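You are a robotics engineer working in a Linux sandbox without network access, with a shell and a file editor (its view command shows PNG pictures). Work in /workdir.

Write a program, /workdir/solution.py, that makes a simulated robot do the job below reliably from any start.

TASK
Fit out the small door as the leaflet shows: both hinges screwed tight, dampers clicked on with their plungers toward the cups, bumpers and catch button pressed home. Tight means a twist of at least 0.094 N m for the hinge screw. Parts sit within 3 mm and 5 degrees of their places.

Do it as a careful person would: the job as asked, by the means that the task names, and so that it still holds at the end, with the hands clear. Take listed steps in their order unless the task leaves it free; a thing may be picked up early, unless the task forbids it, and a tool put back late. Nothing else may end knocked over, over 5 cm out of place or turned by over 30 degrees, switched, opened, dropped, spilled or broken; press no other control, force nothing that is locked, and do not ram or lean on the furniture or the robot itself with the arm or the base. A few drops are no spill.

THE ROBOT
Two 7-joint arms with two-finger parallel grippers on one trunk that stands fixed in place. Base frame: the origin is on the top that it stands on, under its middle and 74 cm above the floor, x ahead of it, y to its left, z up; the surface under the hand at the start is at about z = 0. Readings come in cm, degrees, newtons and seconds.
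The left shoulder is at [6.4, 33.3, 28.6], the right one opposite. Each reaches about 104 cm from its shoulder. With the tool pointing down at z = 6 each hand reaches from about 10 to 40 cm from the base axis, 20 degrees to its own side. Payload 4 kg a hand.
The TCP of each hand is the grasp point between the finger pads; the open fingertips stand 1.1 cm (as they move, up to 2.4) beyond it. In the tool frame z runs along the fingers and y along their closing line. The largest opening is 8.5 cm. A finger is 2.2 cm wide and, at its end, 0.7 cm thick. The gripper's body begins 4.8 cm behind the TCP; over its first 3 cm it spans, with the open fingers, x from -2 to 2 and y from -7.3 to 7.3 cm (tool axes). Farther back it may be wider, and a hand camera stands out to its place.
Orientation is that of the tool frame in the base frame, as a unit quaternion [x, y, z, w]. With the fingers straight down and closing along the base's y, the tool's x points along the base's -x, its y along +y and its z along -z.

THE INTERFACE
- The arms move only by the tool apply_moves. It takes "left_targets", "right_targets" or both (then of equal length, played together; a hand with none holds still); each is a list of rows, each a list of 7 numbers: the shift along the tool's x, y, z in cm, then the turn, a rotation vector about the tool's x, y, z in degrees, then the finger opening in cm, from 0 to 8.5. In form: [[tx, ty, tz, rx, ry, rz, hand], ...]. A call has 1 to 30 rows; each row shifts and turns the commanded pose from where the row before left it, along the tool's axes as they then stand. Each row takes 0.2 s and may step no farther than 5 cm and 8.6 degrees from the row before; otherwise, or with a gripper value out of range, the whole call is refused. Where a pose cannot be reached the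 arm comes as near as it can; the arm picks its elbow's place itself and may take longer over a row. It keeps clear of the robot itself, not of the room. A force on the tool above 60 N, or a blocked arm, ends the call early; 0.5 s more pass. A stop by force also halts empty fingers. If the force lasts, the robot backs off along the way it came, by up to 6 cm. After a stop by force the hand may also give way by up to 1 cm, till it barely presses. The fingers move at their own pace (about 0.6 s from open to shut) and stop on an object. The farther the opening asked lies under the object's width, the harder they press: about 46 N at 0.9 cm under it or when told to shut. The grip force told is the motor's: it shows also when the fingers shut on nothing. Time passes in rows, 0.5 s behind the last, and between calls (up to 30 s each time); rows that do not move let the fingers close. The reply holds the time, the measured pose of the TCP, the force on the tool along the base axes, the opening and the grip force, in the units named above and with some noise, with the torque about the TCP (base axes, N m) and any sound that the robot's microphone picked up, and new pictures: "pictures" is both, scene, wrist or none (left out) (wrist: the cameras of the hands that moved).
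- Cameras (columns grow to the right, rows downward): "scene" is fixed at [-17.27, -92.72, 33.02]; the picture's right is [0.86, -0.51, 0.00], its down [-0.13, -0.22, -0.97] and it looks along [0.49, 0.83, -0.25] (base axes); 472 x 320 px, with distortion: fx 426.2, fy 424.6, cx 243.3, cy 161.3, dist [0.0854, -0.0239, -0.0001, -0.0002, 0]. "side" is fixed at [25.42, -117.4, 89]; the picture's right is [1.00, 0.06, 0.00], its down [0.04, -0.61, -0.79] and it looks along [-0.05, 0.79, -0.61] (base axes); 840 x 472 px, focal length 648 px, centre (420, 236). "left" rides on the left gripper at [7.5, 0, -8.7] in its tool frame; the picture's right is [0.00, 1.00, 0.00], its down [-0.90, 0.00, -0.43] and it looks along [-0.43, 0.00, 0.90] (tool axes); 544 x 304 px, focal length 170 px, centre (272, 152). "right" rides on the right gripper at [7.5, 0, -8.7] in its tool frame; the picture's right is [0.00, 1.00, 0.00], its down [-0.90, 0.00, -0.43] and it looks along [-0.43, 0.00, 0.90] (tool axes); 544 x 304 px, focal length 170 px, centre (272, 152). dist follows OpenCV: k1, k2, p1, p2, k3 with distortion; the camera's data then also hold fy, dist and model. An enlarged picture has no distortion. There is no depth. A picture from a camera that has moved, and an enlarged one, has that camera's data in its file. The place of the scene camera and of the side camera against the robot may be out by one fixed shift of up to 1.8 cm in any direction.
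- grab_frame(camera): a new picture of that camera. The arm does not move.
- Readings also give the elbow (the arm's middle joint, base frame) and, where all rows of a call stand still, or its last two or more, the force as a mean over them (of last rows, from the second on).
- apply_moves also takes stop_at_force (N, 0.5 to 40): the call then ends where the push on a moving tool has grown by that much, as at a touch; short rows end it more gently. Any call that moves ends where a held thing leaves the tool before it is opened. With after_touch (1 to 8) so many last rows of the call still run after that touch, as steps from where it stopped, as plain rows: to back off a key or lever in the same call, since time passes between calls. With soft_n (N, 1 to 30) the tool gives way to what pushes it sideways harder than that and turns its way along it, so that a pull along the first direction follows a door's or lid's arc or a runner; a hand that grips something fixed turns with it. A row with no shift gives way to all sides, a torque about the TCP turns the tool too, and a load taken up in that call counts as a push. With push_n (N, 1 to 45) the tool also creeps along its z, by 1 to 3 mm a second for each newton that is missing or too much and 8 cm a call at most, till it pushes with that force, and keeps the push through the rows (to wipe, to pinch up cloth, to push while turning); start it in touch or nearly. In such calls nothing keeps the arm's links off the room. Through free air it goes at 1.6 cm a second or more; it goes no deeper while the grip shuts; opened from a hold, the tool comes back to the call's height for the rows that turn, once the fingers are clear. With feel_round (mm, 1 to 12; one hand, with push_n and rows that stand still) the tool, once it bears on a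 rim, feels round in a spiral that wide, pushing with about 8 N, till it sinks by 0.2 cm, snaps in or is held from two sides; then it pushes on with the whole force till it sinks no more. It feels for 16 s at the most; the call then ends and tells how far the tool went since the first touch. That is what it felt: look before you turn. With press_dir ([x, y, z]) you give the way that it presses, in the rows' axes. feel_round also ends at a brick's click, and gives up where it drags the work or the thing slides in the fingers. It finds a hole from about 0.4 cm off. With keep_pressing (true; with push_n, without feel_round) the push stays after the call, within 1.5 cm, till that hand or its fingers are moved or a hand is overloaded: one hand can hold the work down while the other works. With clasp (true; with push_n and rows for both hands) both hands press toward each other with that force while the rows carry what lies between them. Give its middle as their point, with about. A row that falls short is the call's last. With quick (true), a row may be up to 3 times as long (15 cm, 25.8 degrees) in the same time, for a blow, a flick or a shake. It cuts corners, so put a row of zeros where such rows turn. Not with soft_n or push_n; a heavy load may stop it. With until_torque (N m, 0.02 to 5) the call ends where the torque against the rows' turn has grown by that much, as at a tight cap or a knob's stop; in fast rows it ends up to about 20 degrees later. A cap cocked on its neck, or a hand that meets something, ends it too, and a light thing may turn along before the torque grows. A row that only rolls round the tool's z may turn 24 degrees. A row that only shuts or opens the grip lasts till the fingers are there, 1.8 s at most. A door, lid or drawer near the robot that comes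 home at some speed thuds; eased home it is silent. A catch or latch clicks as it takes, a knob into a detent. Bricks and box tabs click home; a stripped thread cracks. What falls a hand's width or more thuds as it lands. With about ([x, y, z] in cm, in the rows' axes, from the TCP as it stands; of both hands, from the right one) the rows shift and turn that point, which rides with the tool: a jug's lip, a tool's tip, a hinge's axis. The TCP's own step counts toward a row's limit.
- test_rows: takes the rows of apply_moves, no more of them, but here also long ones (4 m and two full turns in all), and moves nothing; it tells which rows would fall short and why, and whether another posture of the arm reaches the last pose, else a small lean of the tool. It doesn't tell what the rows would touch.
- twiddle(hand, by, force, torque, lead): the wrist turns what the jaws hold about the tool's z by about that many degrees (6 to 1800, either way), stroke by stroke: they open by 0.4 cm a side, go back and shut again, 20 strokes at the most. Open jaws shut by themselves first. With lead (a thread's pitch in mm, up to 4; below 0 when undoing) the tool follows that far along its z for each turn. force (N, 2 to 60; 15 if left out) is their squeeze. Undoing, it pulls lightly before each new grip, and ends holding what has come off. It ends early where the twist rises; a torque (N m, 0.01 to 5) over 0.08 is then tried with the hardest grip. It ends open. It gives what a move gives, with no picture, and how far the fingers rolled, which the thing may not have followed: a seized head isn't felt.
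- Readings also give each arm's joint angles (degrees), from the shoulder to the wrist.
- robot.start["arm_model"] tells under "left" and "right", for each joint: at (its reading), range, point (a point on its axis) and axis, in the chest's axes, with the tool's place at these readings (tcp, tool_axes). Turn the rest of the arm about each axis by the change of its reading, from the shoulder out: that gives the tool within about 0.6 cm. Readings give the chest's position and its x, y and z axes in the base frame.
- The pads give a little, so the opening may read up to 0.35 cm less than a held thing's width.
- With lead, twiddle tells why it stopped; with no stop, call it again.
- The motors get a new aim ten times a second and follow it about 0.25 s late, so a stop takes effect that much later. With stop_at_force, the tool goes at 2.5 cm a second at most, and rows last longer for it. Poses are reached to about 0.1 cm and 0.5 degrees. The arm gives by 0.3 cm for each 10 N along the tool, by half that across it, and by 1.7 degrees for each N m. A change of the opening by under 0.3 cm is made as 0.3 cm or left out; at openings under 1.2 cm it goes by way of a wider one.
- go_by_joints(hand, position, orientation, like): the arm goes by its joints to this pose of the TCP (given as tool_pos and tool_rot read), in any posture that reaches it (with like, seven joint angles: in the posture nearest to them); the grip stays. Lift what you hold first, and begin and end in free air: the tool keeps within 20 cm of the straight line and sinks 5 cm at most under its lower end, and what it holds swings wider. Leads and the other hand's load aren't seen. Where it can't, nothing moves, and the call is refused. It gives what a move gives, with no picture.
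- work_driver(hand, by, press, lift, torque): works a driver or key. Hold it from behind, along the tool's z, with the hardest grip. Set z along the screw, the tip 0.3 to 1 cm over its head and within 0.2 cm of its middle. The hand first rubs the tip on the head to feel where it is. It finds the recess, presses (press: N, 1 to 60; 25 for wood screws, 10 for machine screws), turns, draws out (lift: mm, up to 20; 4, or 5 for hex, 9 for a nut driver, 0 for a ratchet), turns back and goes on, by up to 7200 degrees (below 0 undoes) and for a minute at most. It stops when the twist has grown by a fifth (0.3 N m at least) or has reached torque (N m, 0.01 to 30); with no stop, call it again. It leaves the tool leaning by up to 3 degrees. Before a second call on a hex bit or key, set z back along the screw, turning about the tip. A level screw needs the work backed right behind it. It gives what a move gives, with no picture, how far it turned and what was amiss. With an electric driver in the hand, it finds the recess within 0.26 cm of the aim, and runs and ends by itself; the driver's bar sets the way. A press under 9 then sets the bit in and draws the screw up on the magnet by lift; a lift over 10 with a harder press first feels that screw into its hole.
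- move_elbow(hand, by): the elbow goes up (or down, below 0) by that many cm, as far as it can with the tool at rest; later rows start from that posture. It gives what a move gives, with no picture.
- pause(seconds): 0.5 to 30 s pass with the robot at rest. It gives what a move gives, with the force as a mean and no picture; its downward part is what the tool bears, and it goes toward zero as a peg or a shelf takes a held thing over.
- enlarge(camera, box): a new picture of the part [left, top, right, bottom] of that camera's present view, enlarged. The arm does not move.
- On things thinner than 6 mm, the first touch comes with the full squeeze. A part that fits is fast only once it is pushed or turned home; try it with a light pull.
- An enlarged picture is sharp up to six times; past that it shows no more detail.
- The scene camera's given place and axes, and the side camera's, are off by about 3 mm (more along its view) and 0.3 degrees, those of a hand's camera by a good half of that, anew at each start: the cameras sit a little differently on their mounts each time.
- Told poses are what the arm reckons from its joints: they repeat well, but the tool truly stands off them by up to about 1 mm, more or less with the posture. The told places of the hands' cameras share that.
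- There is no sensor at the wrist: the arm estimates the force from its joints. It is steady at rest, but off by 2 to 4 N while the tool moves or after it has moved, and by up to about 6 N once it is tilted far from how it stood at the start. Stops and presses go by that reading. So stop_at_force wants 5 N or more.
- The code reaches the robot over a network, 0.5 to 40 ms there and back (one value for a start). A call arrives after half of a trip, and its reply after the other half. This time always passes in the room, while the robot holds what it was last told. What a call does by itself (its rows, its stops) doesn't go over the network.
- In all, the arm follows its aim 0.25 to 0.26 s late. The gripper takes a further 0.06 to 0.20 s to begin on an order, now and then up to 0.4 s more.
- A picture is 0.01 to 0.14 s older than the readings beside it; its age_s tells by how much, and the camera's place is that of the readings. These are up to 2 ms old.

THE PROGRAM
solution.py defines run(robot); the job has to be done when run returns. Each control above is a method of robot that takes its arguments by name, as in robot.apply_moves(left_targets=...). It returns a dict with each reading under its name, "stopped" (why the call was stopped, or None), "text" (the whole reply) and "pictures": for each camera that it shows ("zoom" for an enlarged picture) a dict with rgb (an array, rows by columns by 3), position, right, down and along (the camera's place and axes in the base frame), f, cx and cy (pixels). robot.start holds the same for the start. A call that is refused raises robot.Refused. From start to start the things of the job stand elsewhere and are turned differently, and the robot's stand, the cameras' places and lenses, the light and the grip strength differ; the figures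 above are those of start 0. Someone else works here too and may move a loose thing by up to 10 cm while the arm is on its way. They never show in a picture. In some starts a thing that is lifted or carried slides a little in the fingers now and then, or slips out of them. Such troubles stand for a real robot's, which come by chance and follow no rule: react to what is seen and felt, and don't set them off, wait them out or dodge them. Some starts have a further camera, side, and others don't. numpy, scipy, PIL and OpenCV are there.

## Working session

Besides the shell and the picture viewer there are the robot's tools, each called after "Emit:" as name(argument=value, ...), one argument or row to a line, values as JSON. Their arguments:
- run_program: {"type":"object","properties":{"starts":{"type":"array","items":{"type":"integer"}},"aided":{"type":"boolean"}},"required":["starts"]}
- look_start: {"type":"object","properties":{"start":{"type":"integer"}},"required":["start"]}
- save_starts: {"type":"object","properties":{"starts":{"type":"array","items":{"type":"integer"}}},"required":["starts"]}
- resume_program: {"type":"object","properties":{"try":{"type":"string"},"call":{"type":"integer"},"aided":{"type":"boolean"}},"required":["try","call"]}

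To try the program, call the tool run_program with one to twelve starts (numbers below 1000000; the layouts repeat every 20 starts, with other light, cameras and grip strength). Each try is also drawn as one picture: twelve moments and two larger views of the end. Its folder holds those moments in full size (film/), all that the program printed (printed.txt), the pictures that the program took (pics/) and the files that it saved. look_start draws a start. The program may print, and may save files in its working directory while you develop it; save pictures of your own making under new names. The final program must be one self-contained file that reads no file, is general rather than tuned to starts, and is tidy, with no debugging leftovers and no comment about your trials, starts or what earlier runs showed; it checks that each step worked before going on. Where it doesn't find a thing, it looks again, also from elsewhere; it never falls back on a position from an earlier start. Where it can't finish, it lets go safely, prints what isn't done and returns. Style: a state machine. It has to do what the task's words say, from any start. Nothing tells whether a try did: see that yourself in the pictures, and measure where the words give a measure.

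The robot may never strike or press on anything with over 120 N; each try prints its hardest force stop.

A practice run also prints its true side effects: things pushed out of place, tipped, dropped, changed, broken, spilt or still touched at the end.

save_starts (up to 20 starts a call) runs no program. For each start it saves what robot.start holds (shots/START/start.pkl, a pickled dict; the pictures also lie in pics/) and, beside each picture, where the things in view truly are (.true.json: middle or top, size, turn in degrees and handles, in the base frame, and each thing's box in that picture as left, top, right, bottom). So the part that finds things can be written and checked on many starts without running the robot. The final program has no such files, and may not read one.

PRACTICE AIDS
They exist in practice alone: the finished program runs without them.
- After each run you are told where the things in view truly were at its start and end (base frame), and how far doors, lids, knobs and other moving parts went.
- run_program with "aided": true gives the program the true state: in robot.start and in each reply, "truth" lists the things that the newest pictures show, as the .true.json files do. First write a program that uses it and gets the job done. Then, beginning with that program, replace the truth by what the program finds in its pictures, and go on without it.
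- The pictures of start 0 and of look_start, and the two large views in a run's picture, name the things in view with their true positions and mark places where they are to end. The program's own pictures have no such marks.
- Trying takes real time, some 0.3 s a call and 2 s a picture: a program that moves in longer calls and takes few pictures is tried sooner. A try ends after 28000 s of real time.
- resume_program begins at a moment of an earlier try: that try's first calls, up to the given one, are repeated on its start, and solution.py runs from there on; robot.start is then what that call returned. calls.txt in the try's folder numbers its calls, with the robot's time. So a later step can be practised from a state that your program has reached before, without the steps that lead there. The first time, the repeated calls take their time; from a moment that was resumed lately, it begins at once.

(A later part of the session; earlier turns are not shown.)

```bash
cd /workdir; cat src/a_core.py src/b_arm.py
```

```text
"""Fits out the small door: hinges, screws, dampers, bumpers and catch button.

Lengths are in cm, angles in degrees and forces in N, all in the base frame unless said otherwise.
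"""
import heapq
from collections import Counter
from copy import copy
from enum import Enum, auto
from functools import cached_property, lru_cache
from itertools import chain, groupby, islice, product

import cv2
import numpy as np
from scipy import ndimage
from scipy.optimize import least_squares
from scipy.spatial import ConvexHull
from scipy.spatial.transform import Rotation

# ----------------------------------------------------------------------------- geometry

UP = np.array([0.0, 0.0, 1.0])
DOWN = np.diag([-1.0, 1.0, -1.0])      # fingers straight down, closing along y


def unit(v):
    v = np.asarray(v, float)
    return v / np.maximum(np.linalg.norm(v, axis=-1, keepdims=True), 1e-9)


def turn(axis, degrees):
    """The matrix of a turn about a unit axis."""
    x, y, z = axis
    k = np.array([[0.0, -z, y], [z, 0.0, -x], [-y, x, 0.0]])
    a = np.radians(degrees)
    return np.eye(3) + np.sin(a) * k + (1.0 - np.cos(a)) * (k @ k)


def rot_x(degrees):
    return turn((1.0, 0.0, 0.0), degrees)


def rot_y(degrees):
    return turn((0.0, 1.0, 0.0), degrees)


def rot_z(degrees):
    return turn((0.0, 0.0, 1.0), degrees)


def from_vector(v):
    return turn(unit(v), np.linalg.norm(v))


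def to_vector(rot):
    return np.degrees(cv2.Rodrigues(np.ascontiguousarray(rot))[0].ravel())


def swing(a, b):
    """The rotation vector of the shortest turn that takes direction a to b."""
    c = np.array([a[1] * b[2] - a[2] * b[1], a[2] * b[0] - a[0] * b[2], a[0] * b[1] - a[1] * b[0]])
    return unit(c) * np.degrees(np.arctan2(np.linalg.norm(c), np.dot(a, b)))


def wrap(degrees):
    return (degrees + 180.0) % 360.0 - 180.0


def heading(v):
    return float(np.degrees(np.arctan2(v[1], v[0])))


def level(degrees):
    """The level unit vector with this heading."""
    return rot_z(degrees)[:, 0]


def aim(yaw, pitch=0.0):
    """A tool orientation: the camera looks toward yaw, the fingers lean that way by pitch."""
    return rot_z(yaw) @ rot_y(-pitch) @ DOWN


class Pose:
    """A place and an orientation."""

    def __init__(self, pos, rot=np.eye(3)):
        self.pos, self.rot = np.array(pos, float), np.array(rot, float)

    def __matmul__(self, other):
        return Pose(self.at(other.pos), self.rot @ other.rot)

    def inverse(self):
        return Pose(-self.rot.T @ self.pos, self.rot.T)

    def at(self, local):
        return np.asarray(local, float) @ self.rot.T + self.pos

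    def local(self, points):
        return (np.asarray(points, float) - self.pos) @ self.rot

    def shifted(self, shift):
        return Pose(self.pos + shift, self.rot)

    def raised(self, height):
        return self.shifted(height * UP)

    def backed(self, distance):
        return self.shifted(-distance * self.rot[:, 2])

    def nudged(self, shift=(0.0, 0.0, 0.0), turned=(0.0, 0.0, 0.0)):
        """Shifted, and turned about its own origin, in the base's axes."""
        return Pose(self.pos + shift, from_vector(turned) @ self.rot)

    @property
    def yaw(self):
        return heading(self.rot[:, 0])


def lean_and_yaw(rot):
    """A tool orientation as a lean (a rotation vector) and the yaw that it would have upright."""
    lean = swing(-UP, rot[:, 2])
    return lean, heading(-(from_vector(-lean) @ rot)[:, 0])


def between(a, b, extra_turns=0, stride=4.0, twist=7.5):
    """Tool poses from a (left out) to b: place, lean and yaw each change evenly."""
    (lean_a, yaw_a), (lean_b, yaw_b) = lean_and_yaw(a.rot), lean_and_yaw(b.rot)
    yaw = wrap(yaw_b - yaw_a) + 360.0 * extra_turns
    angle = np.hypot(yaw, np.linalg.norm(lean_b - lean_a)) + 0.3 * np.linalg.norm(lean_b - lean_a)
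    angle += abs(yaw) * 0.1 * min(1.0, np.linalg.norm(lean_b - lean_a) / 30.0)
    count = int(np.ceil(max(np.linalg.norm(b.pos - a.pos) / stride, angle / twist, 1e-6)))
    return [Pose(a.pos + s * (b.pos - a.pos),
                 from_vector(lean_a + s * (lean_b - lean_a)) @ aim(yaw_a + s * yaw))
            for s in np.arange(1, count + 1) / count]


class Failed(Exception):
    """A step did not work."""


class Stuck(Failed):
    """An arm finds no way from where it is."""


class Lost(Failed):
    """A thing is gone from where it was, near some place."""

    def __init__(self, thing, near, how):
        super().__init__(f"the {thing.name} {how}")
        self.thing, self.near = thing, near


# ----------------------------------------------------------------------------- arms

class Kinematics:
    """The joints of one arm, to foresee what it can reach and which way its wrist must roll."""

    def __init__(self, model, chest):
        self.rest = np.array(model["at"])
        self.high = np.max(model["range"], axis=1)
        self.points = chest.at(model["point"])
        self.axes = np.array([unit(chest.rot @ a) for a in model["axis"]])
        axes = Rotation.from_matrix(np.array(model["tool_axes"]).T).as_matrix()
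        self.tool = chest @ Pose(model["tcp"], axes)
        self.shoulder = np.r_[self.points[0, :2], self.points[1, 2]]
        self.wrist_length = np.linalg.norm(self.points[5] - self.tool.pos)
        self.senses = np.where(np.arange(7) % 2, 1.0, -np.sign(self.axes[0, 2]))
        self.upper_arm, self.forearm = np.linalg.norm(np.diff(self.points[[1, 3, 5]], axis=0), axis=1)

    def forward(self, joints):
        """The tool's pose and the Jacobian (cm and degrees, per degree)."""
        rot, shift = np.eye(3), np.zeros(3)
        points, axes = np.empty((7, 3)), np.empty((7, 3))
        for i in range(7):
            points[i], axes[i] = rot @ self.points[i] + shift, rot @ self.axes[i]
            rot = rot @ turn(self.axes[i], joints[i] - self.rest[i])
            shift = points[i] - rot @ self.points[i]
        tool = Pose(shift, rot) @ self.tool
        return tool, np.vstack([np.radians(np.cross(axes, tool.pos - points)).T, axes.T])

    def follow(self, joints, poses):
        """The joints after tracking poses with the least motion, and the least room to a limit;
        that is negative where the tool is left behind."""
        joints, room = np.array(joints, float), np.inf
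        for pose in poses:
            for _ in range(2):
                tool, jac = self.forward(joints)
                error = np.r_[pose.pos - tool.pos, to_vector(pose.rot @ tool.rot.T)]
                free = np.ones(7, bool)
                for _ in range(2):
                    step = (jac * free).T @ np.linalg.solve((jac * free) @ jac.T + 1e-3 * np.eye(6), error)
                    free &= (np.abs(joints + step) < self.high - 2.0) | (joints * step < 0.0)
                joints += free * step * min(1.0, 40.0 / (np.abs(step).max() + 1e-9))
            behind = np.linalg.norm(jac @ (free * step) - error) > 0.4
            room = min(room, np.min(self.high - np.abs(joints)), 25.0 - np.abs(step).max(), -1.0 if behind else np.inf)
        return joints, room

    def posture(self, poses):
        """The joints (with the wrist plain, and flipped over), the wrists and the elbows
        that take the tool to some poses with the elbow raised."""
        pos, rot = np.array([pose.pos for pose in poses]), np.array([pose.rot for pose in poses])
        wrist = pos - self.wrist_length * rot[:, :, 2]
        length, way = np.linalg.norm(wrist - self.shoulder, axis=1), unit(wrist - self.shoulder)
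        side = unit(np.cross(UP, way))
        along = (self.upper_arm ** 2 - self.forearm ** 2 + length ** 2) / (2.0 * length)
        out = np.sqrt(np.maximum(self.upper_arm ** 2 - along ** 2, 0.0))
        elbow = self.shoulder + along[:, None] * way + out[:, None] * np.cross(way, side)
        upper, fore = unit(elbow - self.shoulder), unit(wrist - elbow)
        pivot = unit(np.cross(fore, rot[:, :, 2]))
        pivot *= np.sign(np.sum(pivot * side, axis=1))[:, None]

        def angle(a, b, axis):
            return np.degrees(np.arctan2(np.sum(np.cross(a, b) * axis, axis=1), np.sum(a * b, axis=1)))

        joints = [angle(side, np.array([0.0, 1.0, 0.0]), UP), angle(UP, upper, side), 0.0 * length,
                  angle(upper, fore, side), angle(side, pivot, fore), angle(fore, rot[:, :, 2], pivot),
                  angle(-pivot, rot[:, :, 1], rot[:, :, 2])]
        plain = np.column_stack(joints) * self.senses
        return np.array([plain, wrap(plain * (1, 1, 1, 1, 1, -1, 1) + (0, 0, 0, 0, 180, 0, 180))]), wrist, elbow

    @staticmethod
    def easy(joints):
        return np.all(np.abs(joints) < (150.0, 120.0, 90.0, 141.5, 163.0, 110.0, 163.0), axis=-1) & (joints[..., 3] > 25.0)

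    def comfortable(self, joints):
        """Whether the wrist's joints have room left for fine work."""
        return np.all(np.abs(joints[4:]) < self.high[4:] - (8.0, 4.0, 8.0))

    def reaches(self, poses):
        """Which poses are within easy reach."""
        joints, wrist, _ = self.posture(poses)
        return self.easy(joints).any(0) & (np.linalg.norm((wrist - self.shoulder)[:, :2], axis=1) > 16.0)

    def lead(self, joints, a, b, loose):
        """The poses from a to b with the wrist rolling the way that its limit allows,
        and the joints at their end; None where there is no such way."""
        wanted = 0.0 if loose else max(0.0, min(3.0, np.min(self.high - np.abs(joints)) - 1.0))
        for extra in (0, -1, 1):
            poses = between(a, b, extra)
            if len(poses) < 50:
                end, room = self.follow(joints, poses)
                if room > wanted:
                    return poses, end
        return None


class Arm:
    """One arm with its newest readings and the pose that it was last told to take."""

    def __init__(self, robot, name):
        self.robot, self.name = robot, name
        start = robot.start
        chest = Pose(start["chest position"], np.array(start["chest axes"]).T)
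        self.kin = Kinematics(start["arm_model"][name], chest)
        self.reply = start
        self.opening = 8.5
        self.goal, self.free_moves = self.pose, 5
        self.touch = None       # where it was last held up
        self.idle = self.force  # what it read in free air before that
        self.snapped = False    # whether it has snapped something home

    def reading(self, key):
        return np.array(self.reply[f"{self.name}_{key}"], float)

    @property
    def pose(self):
        return Pose(self.reading("tool_pos"), Rotation.from_quat(self.reading("tool_rot")).as_matrix())

    @property
    def gap(self):
        return float(self.reading("finger_gap"))

    @property
    def force(self):
        return self.reading("ft_force")

    @property
    def joints(self):
        return self.reading("joint angles")

    def take(self, reply):
        """Takes the reply of a call that left the commanded pose unknown."""
        self.reply = reply
        self.goal, self.free_moves = self.pose, 0
        return reply

    def off(self, pose):
        """How far the tool is from a pose, as distance and angle."""
        step = self.pose.inverse() @ pose
        return np.linalg.norm(step.pos), np.linalg.norm(to_vector(step.rot))

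    def rows(self, poses):
        rows, last = [], self.goal
        for pose in poses:
            step = last.inverse() @ pose
            rows.append([*map(float, step.pos), *map(float, to_vector(step.rot)), self.opening])
            last = pose
        return rows

    def play(self, poses, **options):
        """Moves through poses; tells whether the last one was reached unhindered."""
        for first in range(0, len(poses), 30):
            part = poses[first:first + 30]
            self.reply = self.robot.apply_moves(**{f"{self.name}_targets": self.rows(part)}, **options)
            self.snapped |= "snap" in self.reply["text"].lower()
            distance, angle = self.off(part[-1])
            if self.reply["stopped"] or "push_n" in options or distance > 0.8 or angle > 3.0:
                self.take(self.reply)
                return False
            self.goal = part[-1]
        return True

    def line(self, pose, stride=4.0, **options):
        return self.play(between(self.goal, pose, 0, stride), **options)

    def fly(self, poses, **options):
        """A move in free air. The joints stick a little, so only the mean error is taken out."""
        if not self.play(poses, **options):
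            return False
        self.free_moves += 1
        error = self.goal.inverse() @ self.pose
        share = 1.0 / min(self.free_moves + 1, 8)
        self.goal = self.goal @ Pose(share * error.pos, from_vector(share * to_vector(error.rot)))
        return True

    def feel(self, pose, beyond, way=-UP, firm=0.26, step=0.15):
        """Goes along a way in small steps, to a pose and so far beyond it, till something holds
        the tool up. Tells how far short of the pose that was, or None where nothing did."""
        self.goal = self.goal.shifted(0.6 * (self.pose.pos - self.goal.pos))
        ahead, self.idle = (pose.pos - self.goal.pos) @ way, self.force
        for left in np.linspace(ahead, -beyond, int(np.ceil((ahead + beyond) / step - 0.1)) + 1)[1:]:
            error = self.pose.pos - self.goal.pos
            if left > 0.0 and error @ way > -0.14:
                self.goal = self.goal.shifted(0.5 * (error - way * (error @ way)))
            moved = self.play([pose.shifted(-left * way)])
            lag = (self.goal.pos - self.pose.pos) @ way
            if not moved or lag + 0.02 * (self.idle - self.force) @ way > firm:
                self.touch = self.pose
                self.play([self.goal.shifted(-(lag + 0.02) * way)])
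                return (pose.pos - self.touch.pos) @ way
        return None

    def tug(self):
        """Pulls up lightly, and tells whether something holds the tool down."""
        self.play([self.goal.raised(self.pose.pos[2] + 0.23 - self.goal.pos[2])])
        return self.goal.pos[2] - self.pose.pos[2] + 0.02 * (self.idle - self.force)[2] > 0.17

    def press(self, forces):
        """Presses straight down with one force after another until something snaps home, and eases off."""
        down = (-UP @ self.goal.rot).tolist()
        for force in forces:
            if not self.snapped:
                self.hold_still(8, push_n=force, press_dir=down)
        self.hold_still(8, push_n=5.0, press_dir=down)

    def hold_still(self, count=1, **options):
        return self.play([self.goal] * count, **options)

    def rest(self, seconds=0.5):
        self.reply = self.robot.pause(seconds=seconds)

    def grip(self, opening):
        self.opening = float(opening)
        self.hold_still()
        return self.gap

    def rehearse(self, poses):
        """What the robot says when it is asked to follow poses."""
        some = [poses[round(k)] for k in np.linspace(0, len(poses) - 1, min(len(poses), 30))]
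        return self.robot.test_rows(**{f"{self.name}_targets": self.rows(some)})["text"]

    def raise_elbow(self):
        """Takes the elbow up again where it has sunk to one side."""
        sunk = self.kin.posture([self.goal])[2][0, 2] - self.reading("elbow")[2]
        if sunk > 1.5:
            self.take(self.robot.move_elbow(hand=self.name, by=float(sunk)))

    def swing_to(self, pose, joints):
        """Goes to a pose by the joints; tells whether it could."""
        try:
            self.reply = self.robot.go_by_joints(
                hand=self.name, position=pose.pos.tolist(), like=joints.tolist(),
                orientation=Rotation.from_matrix(pose.rot).as_quat().tolist())
        except self.robot.Refused:
            return False
        self.take(self.reply)
        return self.off(pose)[0] < 1.0
```

```bash
cd /workdir; cat src/i_room.py
```

```text
# ----------------------------------------------------------------------------- keeping clear

TABLE = Solid([(span(150.0), span(150.0), (-10.0, 0.0))], step=100.0)
UNKNOWN = Solid([((12.0, 80.0), span(80.0), (0.0, 27.0))], step=100.0)
COLUMN = Solid([(span(4.8), span(2.0), (0.0, 33.0)), (span(2.0), span(4.8), (0.0, 33.0))], step=100.0)
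POLE = Solid([(span(4.5), span(4.5), (0.0, 90.0)), (span(6.6), span(6.6), (0.0, 6.0))], step=100.0)
DRIVER_ZONE = Solid([(span(2.15), span(2.15), (-13.4, 0.0)), (span(3.8), span(0.5), (-12.3, -11.3)),
                     (span(1.0), span(1.0), (-15.6, -13.4))], step=100.0)
HAND_DRIVER_ZONE = Solid([(span(1.8), span(1.8), (-12.6, 0.2))], step=100.0)
DRIVER_IN_HAND = Solid([(span(2.1), span(2.1), (-13.4, 0.0)), (span(4.3), span(0.6), (-12.5, -11.0)),
                        (span(0.9), span(0.9), (-17.0, -13.4)), (span(0.3), span(0.3), (-DRIVER_LENGTH, -17.0))], step=100.0)
WRIST = Solid([(span(a * radius), span(b * radius), zs) for radius, zs in ((4.1, (-10.5, -7.0)), (4.6, (-35.0, -10.5)))
               for a, b in ((1.0, 0.41), (0.41, 1.0), (0.74, 0.74))]
              + [((3.8, 10.4), span(2.2), (-12.5, -8.1)), ((4.6, 7.5), span(4.6), (-21.0, -14.0))], step=100.0)
TOUCHING = -0.12          # the room to spare where a pad just touches something


def boxes_of(bodies):
    """The middles, axes and half sizes of the boxes round the blocks of some bodies."""
    return (np.vstack([body.pose.at(body.solid.middles) for body in bodies]),
            np.vstack([[body.pose.rot] * len(body.solid.middles) for body in bodies]),
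            np.vstack([body.solid.halves for body in bodies]))


def limbs(starts, ends, radius):
    """Boxes round the links of an arm."""
    along = unit(ends - starts)
    side = unit(np.cross(along, (0.01, 0.0, 1.0)))
    halves = np.full(starts.shape, radius)
    halves[:, 0] += np.linalg.norm(ends - starts, axis=1) / 2
    return (starts + ends) / 2, np.stack([along, side, np.cross(along, side)], axis=2), halves


def gaps(ours, theirs, enough):
    """For each of our boxes, the gap to the nearest of theirs, exact only where it is less than enough."""
    offset = theirs[0][None] - ours[0][:, None]
    outside = np.abs(np.einsum("nmi,mij->nmj", offset, theirs[1])) - theirs[2]
    near, other = np.nonzero(outside.max(2) - np.linalg.norm(ours[2], axis=1)[:, None] < enough)
    a, b = ours[1][near].transpose(0, 2, 1), theirs[1][other].transpose(0, 2, 1)
    axes = np.concatenate([a, b, unit(np.cross(a[:, :, None], b[:, None] + 1e-4).reshape(-1, 9, 3))], axis=1)
    apart = (np.abs(axes @ offset[near, other, :, None]) - np.abs(axes @ ours[1][near]) @ ours[2][near, :, None]
             - np.abs(axes @ theirs[1][other]) @ theirs[2][other, :, None])
    least = np.full(len(ours[0]), float(enough))
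    np.minimum.at(least, near, apart.max(axis=(1, 2), initial=-np.inf))
    return least


class Room:
    """What is known of the things on the table."""

    def __init__(self, shoulders):
        self.fixed = [Body(TABLE, Pose(np.zeros(3))), Body(POLE, Pose(np.zeros(3)))]
        self.fixed += [Body(COLUMN, Pose(np.r_[at[:2], 0.0], rot_z(yaw))) for at in shoulders for yaw in (0, 45)]
        self.things = {}
        self.loose = []

    def named(self, *beginnings):
        return [body for name, body in self.things.items() if name.startswith(beginnings)]

    @property
    def grounds(self):
        return self.named("door", "screw board", "hinge board")

    @property
    def fittings(self):
        """All but the grounds and the loose things."""
        return self.fixed[1:] + [body for body in self.things.values() if body not in self.grounds]

    def forget(self, thing):
        self.loose[:] = [other for other in self.loose if other is not thing]
        for name in [name for name, other in self.things.items() if other is thing]:
            del self.things[name]

    def bodies(self, but=()):
        return [body for body in self.fixed + list(self.things.values()) + self.loose if body not in but]

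    def up_to(self, height):
        """The table and the grounds that are no higher than some height."""
        return [body for body in self.fixed[:1] + self.grounds if body.pose.pos[2] < height + 0.1]


def hover(pose):
    """Where the tool waits, and looks, before it comes down to a pose."""
    return pose.backed(2.0).raised(1.3)


class Hand(Arm):
    """An arm that plans its ways round the things in the room, and uses its camera."""

    def __init__(self, robot, name):
        super().__init__(robot, name)
        self.eye = Eye(self)
        self.room = self.other = self.held = self.grasp = None
        self.trail = []       # the poses that it last came by
        self.side = np.sign(self.kin.shoulder[1])
        self.home = Pose([26.0, 56.0 * self.side, 33.0], aim(180.0 + 45.0 * self.side))
        self.hub = Pose([32.0, 14.0 * self.side, 36.0], aim(180.0))

    @property
    def load(self):
        """What the hand holds, in the tool frame."""
        return self.held and Body(self.held.whole, self.grasp.tool.inverse())

    def check_load(self):
        if self.held and self.gap < max(0.2, self.grasp.width - 0.8):
            thing, self.held, self.grasp = self.held, None, None
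            raise Lost(thing, self.pose.pos, "slipped out of the fingers")

    def outline(self, poses, gap, load):
        """The boxes round the hand, its load and its forearm at some poses, and the gap each should keep."""
        pos, rot = np.array([pose.pos for pose in poses]), np.array([pose.rot for pose in poses])
        own = [Body(fingers(round(gap, 1)), Pose(np.zeros(3))), Body(WRIST, Pose(np.zeros(3)))]
        middles, axes, halves = boxes_of(own + ([load] if load else []))
        _, wrist, elbow = self.kin.posture(poses)
        hand = (pos[:, None] + middles @ rot.transpose(0, 2, 1), rot[:, None] @ axes, np.tile(halves, (len(pos), 1, 1)))
        boxes = [np.concatenate([part, limb[:, None]], axis=1) for part, limb in zip(hand, limbs(wrist, elbow, 4.6))]
        margins = np.r_[0.02 + 0.035 * np.abs(2.4 - middles[:, 2]), 1.5]
        return [part.reshape(-1, *part.shape[2:]) for part in boxes], margins

    def spare(self, poses, gap=None, load=None, but=(), alone=False):
        """How much room the hand has to spare at each of some poses, up to 2 cm; if alone,
        once the other hand is parked."""
        other = self.other
        elbow = other.kin.posture([other.home])[2] if alone else other.reading("elbow")[None]
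        things = [boxes_of(self.room.bodies(but)), limbs(other.kin.shoulder[None], elbow, 5.0),
                  other.outline([other.home if alone else other.goal], other.gap, other.load)[0]]
        boxes, margins = self.outline(poses, self.opening if gap is None else gap, load)
        least = gaps(boxes, [np.concatenate(column) for column in zip(*things)], 4.0)
        return np.minimum((least.reshape(len(poses), -1) - margins).min(1), 2.0)

    def access(self, poses, gap, ground, but=()):
        """The room to spare beside the hand as it comes down to each of some poses over a ground
        of some height; -1 where it can't."""
        spare = np.full(len(poses), -1.0)
        fine = np.nonzero(self.kin.reaches(poses) & self.kin.reaches([hover(pose) for pose in poses]))[0]
        if len(fine):
            fine = fine[self.spare([poses[k].raised(0.2) for k in fine], gap, None, but, True) > TOUCHING]
        if len(fine):
            path = [step for k in fine for step in (poses[k], poses[k].raised(1.0), hover(poses[k]))]
            spare[fine] = self.spare(path, gap, None, [*but, *self.room.up_to(ground)], True).reshape(-1, 3).min(1)
        return spare

    def allowed(self, poses):
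        """Whether the robot would let the hand take some poses; near an arm's foot it is asked."""
        for pose in poses:
            if any(np.linalg.norm((pose.pos - column.pose.pos)[:2]) < 13.0 for column in self.room.fixed[2:]):
                verdict = self.rehearse([pose])
                if "robot's body" in verdict and "no clear posture" in verdict:
                    return False
        return True

    def view_cost(self, pose, points):
        """How badly the camera sees some points from a tool pose."""
        eye = pose.at(CAMERA.pos)
        hidden = np.any([body.hides(eye, points) for body in self.room.fittings + self.room.grounds], axis=0).mean()
        return 6.0 * hidden + 0.06 * max(0.0, np.linalg.norm(swing(UP, eye - points.mean(0))) - 30.0)

    def strain(self, poses):
        """How near to their limits some poses take the joints; 100 where they are out of easy reach."""
        joints = self.kin.posture(poses)[0]
        strain = np.sum((joints[..., 3:] / (141.0, 163.0, 110.0, 163.0)) ** 4, axis=-1) + [[0.0], [0.5]]
        return np.where(self.kin.reaches(poses), np.where(self.kin.easy(joints), strain, 100.0).min(0), 100.0)

    def effort(self, a, b):
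        return np.linalg.norm(b.pos - a.pos) / 4.0 + np.linalg.norm(to_vector(b.rot @ a.rot.T)) / 8.0

    def leg(self, a, b, joints, flipped, spares, loose):
        """The poses from a to b (none where both are high enough to go by the joints) and the joints
        at the end; None where the way is barred. It needs some room to spare at each end, and
        unless loose, the elbow has to stay up."""
        long_load = self.load is not None and self.load.solid is DRIVER_IN_HAND
        if min(a.pos[2], b.pos[2]) > 29.0 and not long_load:
            postures = self.kin.posture([b])[0][:, 0][::-1 if flipped else 1]
            easy = postures[self.kin.easy(postures)]
            if self.kin.reaches([b])[0] and (easy[0, 5] * joints[5] > 0.0 or min(a.pos[2], b.pos[2]) > 35.0):
                return [], easy[0]
        leg = None if flipped else self.kin.lead(joints, a, b, loose)
        if leg is None or (abs(leg[1][2]) > max(40.0, abs(joints[2]) + 10.0) and not (long_load or loose)):
            return None
        close = [pose for p, q in zip([a] + leg[0], leg[0]) for pose in between(p, q, 0, 2.0, 4.0)]
        away = np.linalg.norm([[pose.pos - end.pos for end in (a, b)] for pose in close], axis=2)
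        wanted = np.where(away < 9.0, spares, np.maximum(spares, 0.3)).min(1)
        return leg if np.all(self.spare(close, max(self.opening, self.gap), self.load) > wanted) else None

    def way_to(self, goal, loose):
        """The legs (poses, joints at the end, end) that lead to a goal through free air, or None."""
        nodes = [self.goal, goal, self.hub]
        for end in nodes[:2]:
            upright = aim(lean_and_yaw(end.rot)[1])
            nodes += [Pose(np.r_[end.pos[:2], height], upright) for height in (20.0, 31.0, 44.0)]
            nodes += [end.raised(5.0), end.raised(13.0), end.backed(9.0).raised(1.0),
                      end.raised(max(30.0 - end.pos[2], 2.0))]
        nodes += self.trail * loose + [end.raised(max(36.0 - end.pos[2], 3.0)) for end in nodes[:2]]
        wanted = np.full(len(nodes), 0.2 if loose else 0.8)
        wanted[:2] = np.minimum(self.spare(nodes[:2], max(self.opening, self.gap), self.load) - 0.15, wanted[:2])
        queue, done, count = [(0.0, 0, 0.0, 0, 0, [], self.joints)], set(), 0
        while queue and wanted[1] > TOUCHING - 0.3:
            _, _, cost, last, index, legs, joints = heapq.heappop(queue)
            if index in done:
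                continue
            if index != last:
                leg = self.leg(nodes[last], nodes[index], joints, index == len(nodes) - 1, wanted[[last, index]], loose)
                if leg is None or (index == 1 and not self.kin.comfortable(leg[1])):
                    continue
                legs, joints = legs + [(*leg, nodes[index])], leg[1]
            if index == 1:
                return legs
            done.add(index)
            for k in set(range(len(nodes))) - done:
                total, count = cost + 2.0 + self.effort(nodes[index], nodes[k]), count + 1
                heapq.heappush(queue, (total + self.effort(nodes[k], goal), count, total, index, k, legs, joints))
        return None

    def travel(self, goal, loose=False):
        """Goes to a goal; tells whether there was a way."""
        if self.effort(self.goal, goal) < 0.2:
            return self.line(goal)
        self.raise_elbow()
        legs = self.way_to(goal, loose)
        if legs:
            self.trail = (self.trail + [self.goal] + [end for _, _, end in legs[:-1]])[-5:]
        for by_rows, stage in groupby(legs or [], key=lambda leg: bool(leg[0])):
            stage = list(stage)
            poses = [pose for leg in stage for pose in leg[0]]
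            if not by_rows:
                _, joints, end = stage[-1]
                arrived = self.swing_to(end, joints) or (
                    self.swing_to(self.hub, self.kin.posture([self.hub])[0][0, 0]) and self.swing_to(end, joints))
                self.check_load()
                if not arrived:
                    return False
            elif "short" in self.rehearse(poses):
                return False
            elif not (self.fly(poses) or (self.off(poses[-1])[0] < 2.0 and self.line(poses[-1]))):
                self.check_load()
                raise Stuck(f"the {self.name} arm was held up on its way")
        return legs is not None

    def go(self, goal):
        if not (self.travel(goal) or self.travel(goal, True)):
            raise Stuck(f"the {self.name} arm finds no way")

    def move(self, goal, stride=0.5):
        """A short straight move close to things."""
        if not self.line(goal, stride, stop_at_force=12.0):
            raise Failed(f"the {self.name} hand met something")

    def park(self):
        if self.off(self.home)[0] > 2.0:
            self.go(self.home)

    def stations(self, point, distance, lean=0.0, unlike=None):
        """Poses to see a point from, best first. The line of sight should lean so much from
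        the vertical, and differ from that of an earlier view."""
        poses = [Eye.station(point, distance + more, aim(yaw, pitch), above) for yaw in range(0, 360, 30)
                 for pitch, above in ((0, 22), (0, 5), (-20, 22), (-45, 22), (20, 22), (20, 5)) for more in (0, 7, 16)]
        poses = [pose for pose, fine in zip(poses, self.kin.reaches(poses)) if fine]
        poses = [pose for pose, spare in zip(poses, self.spare(poses) if poses else ()) if spare > 1.0]
        around = point + np.vstack([ring(0.0, 0.0, 0.0, 0.7, 6)[0], 0.5 * UP])
        hiders = self.room.fittings + self.room.grounds
        options = []
        for pose, strain in zip(poses, self.strain(poses) if poses else ()):
            eye = pose.at(CAMERA.pos)
            line = unit(eye - point)
            cost = 3.0 * strain + 0.5 * self.effort(self.goal, pose) + 0.4 * abs(np.degrees(np.arccos(line[2])) - lean)
            cost += 0.9 * (np.linalg.norm(eye - point) - distance) + 1.5 * max(0.0, 10.0 - pose.pos[0])
            cost += 8.0 * np.any([body.hides(eye, around) for body in hiders], axis=0).sum()
            if unlike is not None:
                cost += 0.8 * max(0.0, 50.0 - np.linalg.norm(swing(line, unit(unlike.camera.pos - point))))
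            options.append((cost, pose))
        return [pose for cost, pose in sorted(options, key=lambda option: option[0]) if cost < 60.0]

    def look(self, points, margin=0.0, density=0.0):
        self.rest()
        return self.eye.look(points, margin, density)

    def peek(self, pose, points, heights):
        """Goes to a place above a pose from where neither hand nor load hides some points."""
        poses = [pose.raised(height).shifted(aside * level(way)) for height in heights
                 for aside, way in [(0.0, 0), *product((1.2, 2.5, 4.0, 6.0), range(0, 360, 45))]]
        own = [Body(fingers(round(self.gap, 1)), Pose(np.zeros(3)))] + ([self.load] if self.held else [])
        costs = 3.0 * np.maximum(0.6 - self.spare(poses, self.gap, self.load), 0.0) + 9.0 * ~self.kin.reaches(poses)
        for k, station in enumerate(poses):
            hidden = [body.hides(CAMERA.pos, station.local(points)) for body in own]
            hidden += [body.hides(station.at(CAMERA.pos), points) for body in self.room.fittings]
            costs[k] += 6.0 * np.any(hidden, axis=0).mean() + 0.1 * np.linalg.norm(station.pos - pose.pos)
        if not any(self.travel(poses[k], loose) for loose in (False, True) for k in np.argsort(costs)[:6]):
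            raise Stuck(f"the {self.name} arm finds no place to look from")

    def look_at(self, point, distance, margin, lean=0.0, unlike=None, density=0.0):
        """Goes where a point can be seen well, and looks; None where there is no such place."""
        self.other.park()
        for station in self.stations(np.asarray(point, float), distance, lean, unlike)[:8]:
            if self.travel(station):
                return self.look(point, margin, density)
        return None
```

```bash
cd /workdir; cat src/k_handle.py src/l_screw.py
```

```text
# ----------------------------------------------------------------------------- handling things

class Handler(Finder):
    """Picks things up, passes them from hand to hand and puts them down."""

    def __init__(self, robot):
        super().__init__(robot)
        self.in_vain = []       # the hands and tool poses of the tries that came to nothing

    def seatings(self, hand, grasp, seats, ground):
        """The tool poses (each with a cost) that bring a thing in a grasp to one of some seats, best first."""
        poses = [seat @ grasp.tool for seat in seats]
        spares = hand.access(poses, grasp.opening, ground)
        options = [(2.0 * max(0.0, 0.8 - spare) + hand.view_cost(hover(pose), seat.pos[None] + 0.3 * UP)
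                    + 0.02 * hand.effort(hand.goal, pose), pose)
                   for seat, pose, spare in zip(seats, poses, spares) if spare > 0.1]
        return sorted(options, key=lambda option: option[0])

    def offers(self, taker, thing, grasp, seats):
        """The most upright grasps by which a hand can take a thing over from a grasp and bring it to one of some seats."""
        for pitches in ((0,), (-15, 15), (-30, 30)):
            offers = [thing.offered(heading(side * grasp.tool.rot[:, 1]), pitch) for side in (-1, 1) for pitch in pitches]
            if offers := [offer for offer in offers if self.seatings(taker, offer, seats, DOOR_TOP)]:
                break
        return offers

    def doubt(self, hand, pose):
        """The cost of a tool pose for the tries near it that came to nothing."""
        return sum(1.0 + 4.0 * (who is hand and hand.effort(tried, pose) < 3.0)
                   for who, tried in self.in_vain if np.linalg.norm(tried.pos - pose.pos) < 2.5)

    def rated(self, thing, grasps):
        """The grasps that a hand can take (cost, hand, grasp), best first."""
        grasps = [grasp for grasp in grasps if thing.pose.at(grasp.tips)[:, 2].min() > thing.ground + 0.02]
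        options, marks = [], thing.pose.at(0.8 * thing.solid.middles)
        for hand, opening in product(self.hands, {grasp.opening for grasp in grasps}):
            some = [grasp for grasp in grasps if grasp.opening == opening]
            poses = [thing.pose @ grasp.tool for grasp in some]
            for grasp, pose, spare in zip(some, poses, hand.access(poses, opening, thing.ground, [thing])):
                if spare > TOUCHING:
                    cost = 5.0 * grasp.use + grasp.cost + 16.0 * max(0.0, 0.3 - spare) + 0.5 * max(0.0, 1.5 - spare)
                    cost += 0.03 * np.linalg.norm(lean_and_yaw(pose.rot)[0]) + 0.02 * np.linalg.norm(pose.pos - hand.kin.shoulder)
                    cost += hand.view_cost(hover(pose), marks) + 0.2 * max(0.0, -hand.side * pose.pos[1] - 22.0)
                    options.append((cost + self.doubt(hand, pose), hand, grasp))
        return sorted(options, key=lambda option: option[0])

    def ways_to_take(self, thing, seats):
        """Yields the ways (cost, hand, grasp) that bring a thing nearer to one of some seats, best first."""
        def useful(hand, grasp):
            if grasp.use == PASS:
                return self.offers(hand.other, thing, grasp, seats)
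            return grasp.use == MOVE or self.seatings(hand, grasp, seats, DOOR_TOP)

        def sift(options):
            return ((cost, hand, grasp) for cost, hand, grasp in sorted(options, key=lambda way: way[0])
                    if useful(hand, grasp) and hand.allowed([thing.pose @ grasp.tool, hover(thing.pose @ grasp.tool)]))

        options = self.rated(thing, thing.grasps())
        yield from sift(way for way in options if way[0] < 16.0)
        yield from sift([way for way in options if way[0] >= 16.0] + self.rated(thing, thing.awkward_grasps()))
        yield from sift((cost + 20.0, hand, grasp.serving(MOVE)) for cost, hand, grasp in options)

    def pick(self, hand, thing, grasp):
        """Takes a thing up."""
        self.in_vain.append((hand, thing.pose @ grasp.tool))
        self.use(hand).grip(grasp.opening)
        hand.go(hover(thing.pose @ grasp.tool).raised(thing.standoff))
        if thing.refit(hand.look(thing.pose.at(thing.solid.corners), 0.9), self.room) < thing.likeness:
            raise Lost(thing, thing.middle, "is not where it was")
        self.come_down(hand, thing, grasp)
        width = hand.grip(0.0)
        if not max(0.2, grasp.width - 0.7) < width < grasp.width + 0.6:
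            hand.grip(grasp.opening)
            raise Lost(thing, thing.middle, "did not come between the fingers")
        if isinstance(thing, Part) and abs(width - grasp.width) > 0.2:
            grasp.use, grasp.width = MOVE, width
        grasp.tool = thing.pose.inverse() @ hand.pose.shifted(hand.goal.rot[:, 1] * hand.pose.local(thing.pose.at(grasp.point))[1])
        hand.held, hand.grasp = thing, grasp
        self.room.forget(thing)
        hand.line(hand.goal.raised(thing.lift), 0.3 * thing.lift, stop_at_force=25.0)
        hand.check_load()
        self.in_vain.pop()

    def come_down(self, hand, thing, grasp):
        """Brings the open fingers round a thing. Next to a wall they come down
        a little away from it, and where they must nearly touch the ground they feel for it."""
        pose = thing.pose @ grasp.tool
        shifts = [np.zeros(3)] + [0.45 * unit(np.cross(UP, side * pose.rot[:, 1])) for side in (-1, 1)]
        shifts += [side * 0.15 * unit(pose.rot[:, 1] * (1, 1, 0)) for side in (-1, 1)]
        spares = hand.access([pose.shifted(shift) for shift in shifts], grasp.opening, thing.ground, [thing])
        aside = pose.shifted(shifts[np.argmax(spares) if 0.0 < np.max(spares) - 0.1 > spares[0] < 0.4 else 0])
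        low = thing.pose.at(grasp.tips)[:, 2].min() - thing.ground < 0.15
        if thing.standoff:
            hand.move(hover(aside), 1.0)
        hand.move(aside.raised(1.0))
        hand.move(aside.raised(0.5), 0.25)
        short = hand.feel(aside, 0.3 if low else 0.0, firm=0.26)
        if short is not None and short > 0.3:
            raise Failed(f"the fingers can't get down to the {thing.name}")
        hand.line(Pose(np.r_[pose.pos[:2], hand.goal.pos[2]], pose.rot), 0.12, stop_at_force=7.0)

    def escapes(self, thing):
        """The straight shifts (cost, shift) that would bring a thing more into the open, best first."""
        others = boxes_of(self.room.bodies([thing, *self.room.up_to(thing.ground)]))

        def beside(shift):
            return gaps(boxes_of([Body(thing.solid, thing.pose.shifted(shift))]), others, 2.0).min()

        def openness(shift):
            above = thing.middle + shift + np.outer((3.0, 8.0), UP)
            return beside(shift) + np.minimum(gaps(limbs(above, above + 0.1, 0.1), others, 6.0), (4.0, 6.0)).sum()

        least, now = min(beside(0.0), 0.0) - 0.15, openness(0.0)
        shifts = [length * level(way) for way in range(0, 360, 15) for length in (2.5, 4.0, 6.0)]
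        shifts = [shift for shift in shifts if all(beside(share * shift) > least for share in np.linspace(0.1, 1.0, 8))
                  and ground_at(thing.middle + shift + 2.0 * unit(shift), self.room.grounds) >= thing.ground]
        options = [(now - openness(shift), shift) for shift in shifts]
        return sorted((option for option in options if option[0] < -0.7), key=lambda option: option[0] + 0.3 * np.linalg.norm(option[1]))

    @staticmethod
    def pushes(thing, way):
        """Yields the tool poses (cost, pose) from which the shut fingertips would push a thing along a way."""
        points, side = thing.pose.at(thing.solid.points), np.cross(UP, way)
        leans = [np.zeros(3)] + [angle * level(toward) for angle in (10.0, 20.0, 30.0, 45.0) for toward in range(0, 360, 45)]
        for quarter, lean, aside in product(range(0, 360, 90), leans, (0.0, -0.5, 0.5, -1.0, 1.0)):
            rot = rot_z(heading(way)) @ from_vector(lean) @ aim(quarter)
            tips = SHUT_TIPS @ rot.T
            pos = ((points @ way).min() - 0.4 - (tips @ way).max()) * way + (thing.ground + 0.12 - tips[:, 2].min()) * UP
            start = Pose(pos + ((points.mean(0) - tips.mean(0)) @ side + aside) * side, rot)
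            met = np.all(np.abs(start.shifted(1.6 * way).local(points) - (0.0, 0.0, 1.0)) < SHUT_TIPS.max(0) - (0.1, 0.1, 1.1), axis=1)
            if met.mean() > 0.08:
                yield 0.03 * np.linalg.norm(lean) + abs(aside), start

    def nudges(self, thing):
        """Yields the ways (hand, tool pose, shift) to push a thing more into the open, the best shift first."""
        for _, shift in self.escapes(thing):
            pushes, options = list(self.pushes(thing, unit(shift))), []
            for hand in self.hands:
                spares = hand.access([start for _, start in pushes], 0.0, thing.ground)
                options += [(cost + 8.0 * max(0.0, 0.5 - spare) + self.doubt(hand, start), hand, start)
                            for (cost, start), spare in zip(pushes, spares) if spare > 0.0]
            for cost, hand, start in sorted(options, key=lambda option: option[0])[:60]:
                path = [start.shifted(share * shift) for share in np.linspace(0.0, 1.0, 6)]
                if cost < 9.0 and hand.access(path, 0.0, thing.ground, [thing]).min() > 0.0 and hand.allowed(path + [hover(start)]):
                    yield hand, start, shift

    def nudge(self, thing, hand, start, shift):
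        """Pushes a thing along the ground with the shut fingertips."""
        self.in_vain.append((hand, start))
        self.use(hand).grip(0.0)
        hand.go(hover(start))
        hand.move(start.raised(1.0))
        if (hand.feel(start, 0.0) or 0.0) > 0.3:
            raise Failed(f"the fingers can't get down behind the {thing.name}")
        self.room.forget(thing)
        hand.line(hand.goal.shifted(shift), 0.3, stop_at_force=8.0)
        hand.line(hand.goal.shifted(-0.3 * unit(shift)).raised(0.1))
        hand.line(hover(hand.goal), 0.5, stop_at_force=12.0)

    def let_go(self, hand):
        """Opens the fingers and takes the hand up."""
        lift = hand.held.lift
        hand.grip(hand.grasp.opening)
        hand.held = hand.grasp = None
        hand.move(hand.goal.raised(lift))

    def set_down(self, hand, seats):
        """Puts the load down on the door's free middle, turned so that it can be taken better."""
        thing, door = hand.held.to_put_down(hand.grasp), self.things["door"].pose
        height = thing.pose.pos[2] - thing.pose.at(thing.whole.corners)[:, 2].min()
        spots = [door.at((x, y, height)) for x, y in [(0.0, -2.0), *product((-7.0, 0.0, 7.0), (1.0, 4.0))]]
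        spots = [spot for spot in spots if all(np.linalg.norm(spot - other.pose.pos) > 5.0 for other in self.room.loose)]
        rests = [Pose(spot, rot_z(yaw) @ thing.pose.rot) for spot in spots for yaw in range(0, 360, 30)]
        options = self.seatings(hand, hand.grasp, rests, DOOR_TOP)
        options.sort(key=lambda option: option[0] + 0.1 * np.linalg.norm(option[1].pos[:2] - (33.0, 0.0)))

        def laid(pose):
            twin = copy(thing)
            twin.pose, twin.ground = pose @ hand.grasp.tool.inverse(), DOOR_TOP
            return twin

        def helps(pose):
            return next(self.ways_to_take(laid(pose), seats), (99.0,))[0] < 10.0

        poses = [pose for _, pose in options[:24]]
        for pose in chain(filter(helps, poses), poses):
            if hand.travel(pose.raised(thing.lift - 0.6)):
                hand.check_load()
                hand.feel(pose, 1.0, step=0.2)
                thing = laid(pose)
                self.let_go(hand)
                return thing
        raise Stuck(f"there is no room to put the {thing.name} down")

    def meetings(self, giver, seats):
        """Yields the ways to pass a part over, best first: the giver's pose, the taker's
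        pose for a first look and for taking it, and the taker's grasp."""
        taker, offers = giver.other, self.offers(giver.other, giver.held, giver.grasp, seats)
        rots = [rot_z(yaw) @ rot_y(tilt) @ rot_z(roll) for yaw in range(0, 360, 30)
                for tilt in (35.0, 50.0, 65.0, 90.0) for roll in range(0, 360, 30)]
        rots = [rot for rot in rots if (rot @ giver.grasp.tool.rot)[2, 2] < 0.1 and rot[1, 2] * taker.side > -0.1]
        for places in (product((26.0, 33.0), (-8.0, 4.0), (11.0, 20.0)), product((33.0, 40.0), (-8.0, 4.0), (28.0, 36.0))):
            options = []
            for place, offer in product(places, offers):
                gives, takes = ([Pose(place, rot) @ grasp.tool for rot in rots] for grasp in (giver.grasp, offer))
                costs = giver.strain(gives) + taker.strain(takes) + taker.strain([take.backed(4.0) for take in takes])
                options += [(cost + 0.1 * place[2] + 0.03 * giver.effort(giver.goal, give), give, take, offer)
                            for cost, give, take in zip(costs, gives, takes) if cost < 50.0]
            for _, give, take, offer in sorted(options, key=lambda option: option[0])[:300]:
                boxes = giver.outline([give], giver.gap, giver.load)[0]
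                aside = take.backed(3.0).shifted(4.5 * take.rot[:, 1] * np.sign(take.rot[:, 1] @ give.rot[:, 2] + 1e-6))
                if (giver.spare([give, give.backed(4.0)], alone=True).min() > 1.5
                        and taker.spare([take, take.backed(4.0), aside], offer.opening, alone=True).min() > 1.5
                        and gaps(taker.outline([take.backed(3.0)], offer.opening, None)[0], boxes, 3.0).min() > 1.5):
                    yield give, aside, take, offer

    def pass_over(self, giver, seats):
        """Passes a part that is held from below to the other hand, which takes it from above."""
        taker, part = giver.other, giver.held
        for give, aside, take, offer in islice(self.meetings(giver, seats), 24):
            self.use(giver)
            taker.grip(offer.opening)
            if giver.travel(give) and taker.travel(aside):
                break
        else:
            raise Stuck("the hands find no place to meet")
        guess = giver.pose @ giver.load.pose
        views = [taker.look(guess.pos, 2.0)]
        taker.move(take.backed(3.0), 1.5)
        views.append(taker.look(guess.pos, 2.0))
        giver.reply = taker.reply
        giver.check_load()
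        seen, score = fit_offered(part, guess, views, Body(fingers(round(giver.gap, 1)), giver.pose))
        if score < FAINT:
            raise Failed(f"the {part.name} is not where the {giver.name} hand should hold it")
        take = seen @ offer.tool
        taker.move(take.backed(0.9))
        taker.feel(take, 0.0, take.rot[:, 2])
        if abs(taker.grip(0.0) - offer.width) > 0.2:
            taker.grip(offer.opening)
            taker.move(taker.goal.backed(3.0))
            raise Failed(f"the {taker.name} hand missed the {part.name}")
        giver.grip(giver.grasp.opening + 0.3)
        taker.held, taker.grasp, giver.held, giver.grasp = part, offer, None, None
        part.pose = Pose(part.pose.pos)
        giver.move(giver.goal.backed(4.0), 1.0)
        giver.park()


# ----------------------------------------------------------------------------- driving the screws

RECESS = 0.35             # how deep the bit sits in a screw's head
THREAD = 1.05             # how far a screw goes in from where it stands


class Screwer(Fitter):
    """Works the electric screwdriver, with the right hand."""

    def __init__(self, robot):
        super().__init__(robot)
        self.begun = set()

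    def take_driver(self):
        if "driver" not in self.things:
            self.find_drivers()
        driver = self.things["driver"]
        grasps = [grasp for _, hand, grasp in self.rated(driver, driver.grasps()) if hand is self.right]
        if not grasps:
            raise Lost(driver, driver.pose.pos, "can't be grasped where it seems to be")
        self.pick(self.right, driver, grasps[0])

    def tap_driver(self, place, seated):
        """Corrects how far the screwdriver hangs out of the hand, and tells how far it has slid down."""
        hand = self.right
        touch = self.tap(hand, place, seated)
        slid = (touch @ hand.load.pose).at((0.0, 0.0, -DRIVER_LENGTH))[2]
        hand.grasp.tool = hand.grasp.tool.raised(slid)
        return slid

    def gauge_driver(self):
        """Corrects how the screwdriver leans in the hand by where its tip is seen."""
        hand, hold = self.right, self.right.load.pose
        pivot, guess = hold.at(hand.grasp.point), hold.at((0.0, 0.0, -DRIVER_LENGTH))
        tip = find_bit(hand.look(hand.goal.at(guess - (0.8, 0.0, 0.0)), 2.6), guess)
        if tip is None:
            raise Failed("the screwdriver's tip is not to be seen")
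        rot = from_vector(swing(guess - pivot, tip - pivot))
        hand.grasp.tool = Pose(pivot + rot @ (hold.pos - pivot), rot @ hold.rot).inverse()

    def drive(self, place):
        """Drives a screw that stands in its hole until the twist rises with its head down on the flange."""
        hand, screw = self.right, self.things[place.key]
        over = place.above(SCREW.top + DRIVER_LENGTH)
        over.tap = (-5.5, 0.0, -SCREW.length)
        seated = self.bring(hand, over, hand.grasp, over.tap + 4.0 * UP)
        self.tap_driver(over, seated)
        hand.move(hand.goal.raised(1.2), 1.2)
        self.gauge_driver()
        view = self.sight(hand, over, seated, (1.5, 3.0))
        seat = self.seats(place)[0]
        depths = (0.0, 0.35, 0.7, THREAD) if place in self.begun else (0.0,)
        heads = [fit_standing(SCREW, seat.raised(-depth), view) for depth in depths]
        head, score = max(heads, key=lambda head: head[1] - np.linalg.norm((head[0].pos - seat.pos)[:2]))
        pose = seated().shifted((head.pos - seat.pos) * (1.0, 1.0, 0.0) * (score > FAINT))
        hand.go(pose.raised(1.6))
        felt = hand.feel(pose, RECESS + 0.3 + depths[-1] if score <= FAINT or place in self.begun else -0.6, step=0.2)
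        if felt is not None:
            pose = pose.raised(felt + 0.15)
        hand.move(pose.raised(0.6))
        if felt is None and (score <= FAINT or place in self.begun):
            raise self.missed(place, "is not to be felt in its hole")
        self.begun.add(place)
        reply = hand.take(self.robot.work_driver(hand=hand.name, by=3600, press=15, lift=4, torque=0.3))
        sunk = seated().pos[2] - hand.pose.pos[2] - RECESS
        hand.play([hand.goal @ Pose(np.zeros(3), rot_z(-1.0 * k)) for k in (1, 2, 3)])
        hand.line(hand.goal.backed(1.2), 0.3)
        hand.line(hand.goal.raised(2.0), 1.0)
        if sunk < THREAD - 0.3:
            sunk += self.tap_driver(over, seated)
        if "twist has grown" not in str(reply["stopped"]) or sunk < THREAD - 0.3:
            raise Failed(f"{place.label} is not tight")
        screw.pose = seat.raised(-THREAD)

    def return_driver(self):
        hand = self.right
        stand = hand.held.pose
        pose = stand @ hand.grasp.tool
        self.use(hand).go(pose.raised(9.0))
        self.sink(hand, round_about(pose.raised(5.5)), 1.6, 0.0, 0.3)
        hand.line(pose.raised(0.5), 0.6, stop_at_force=12.0)
        hand.feel(pose, 0.5)
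        self.let_go(hand)
        self.things["driver"] = Driver(stand)
```

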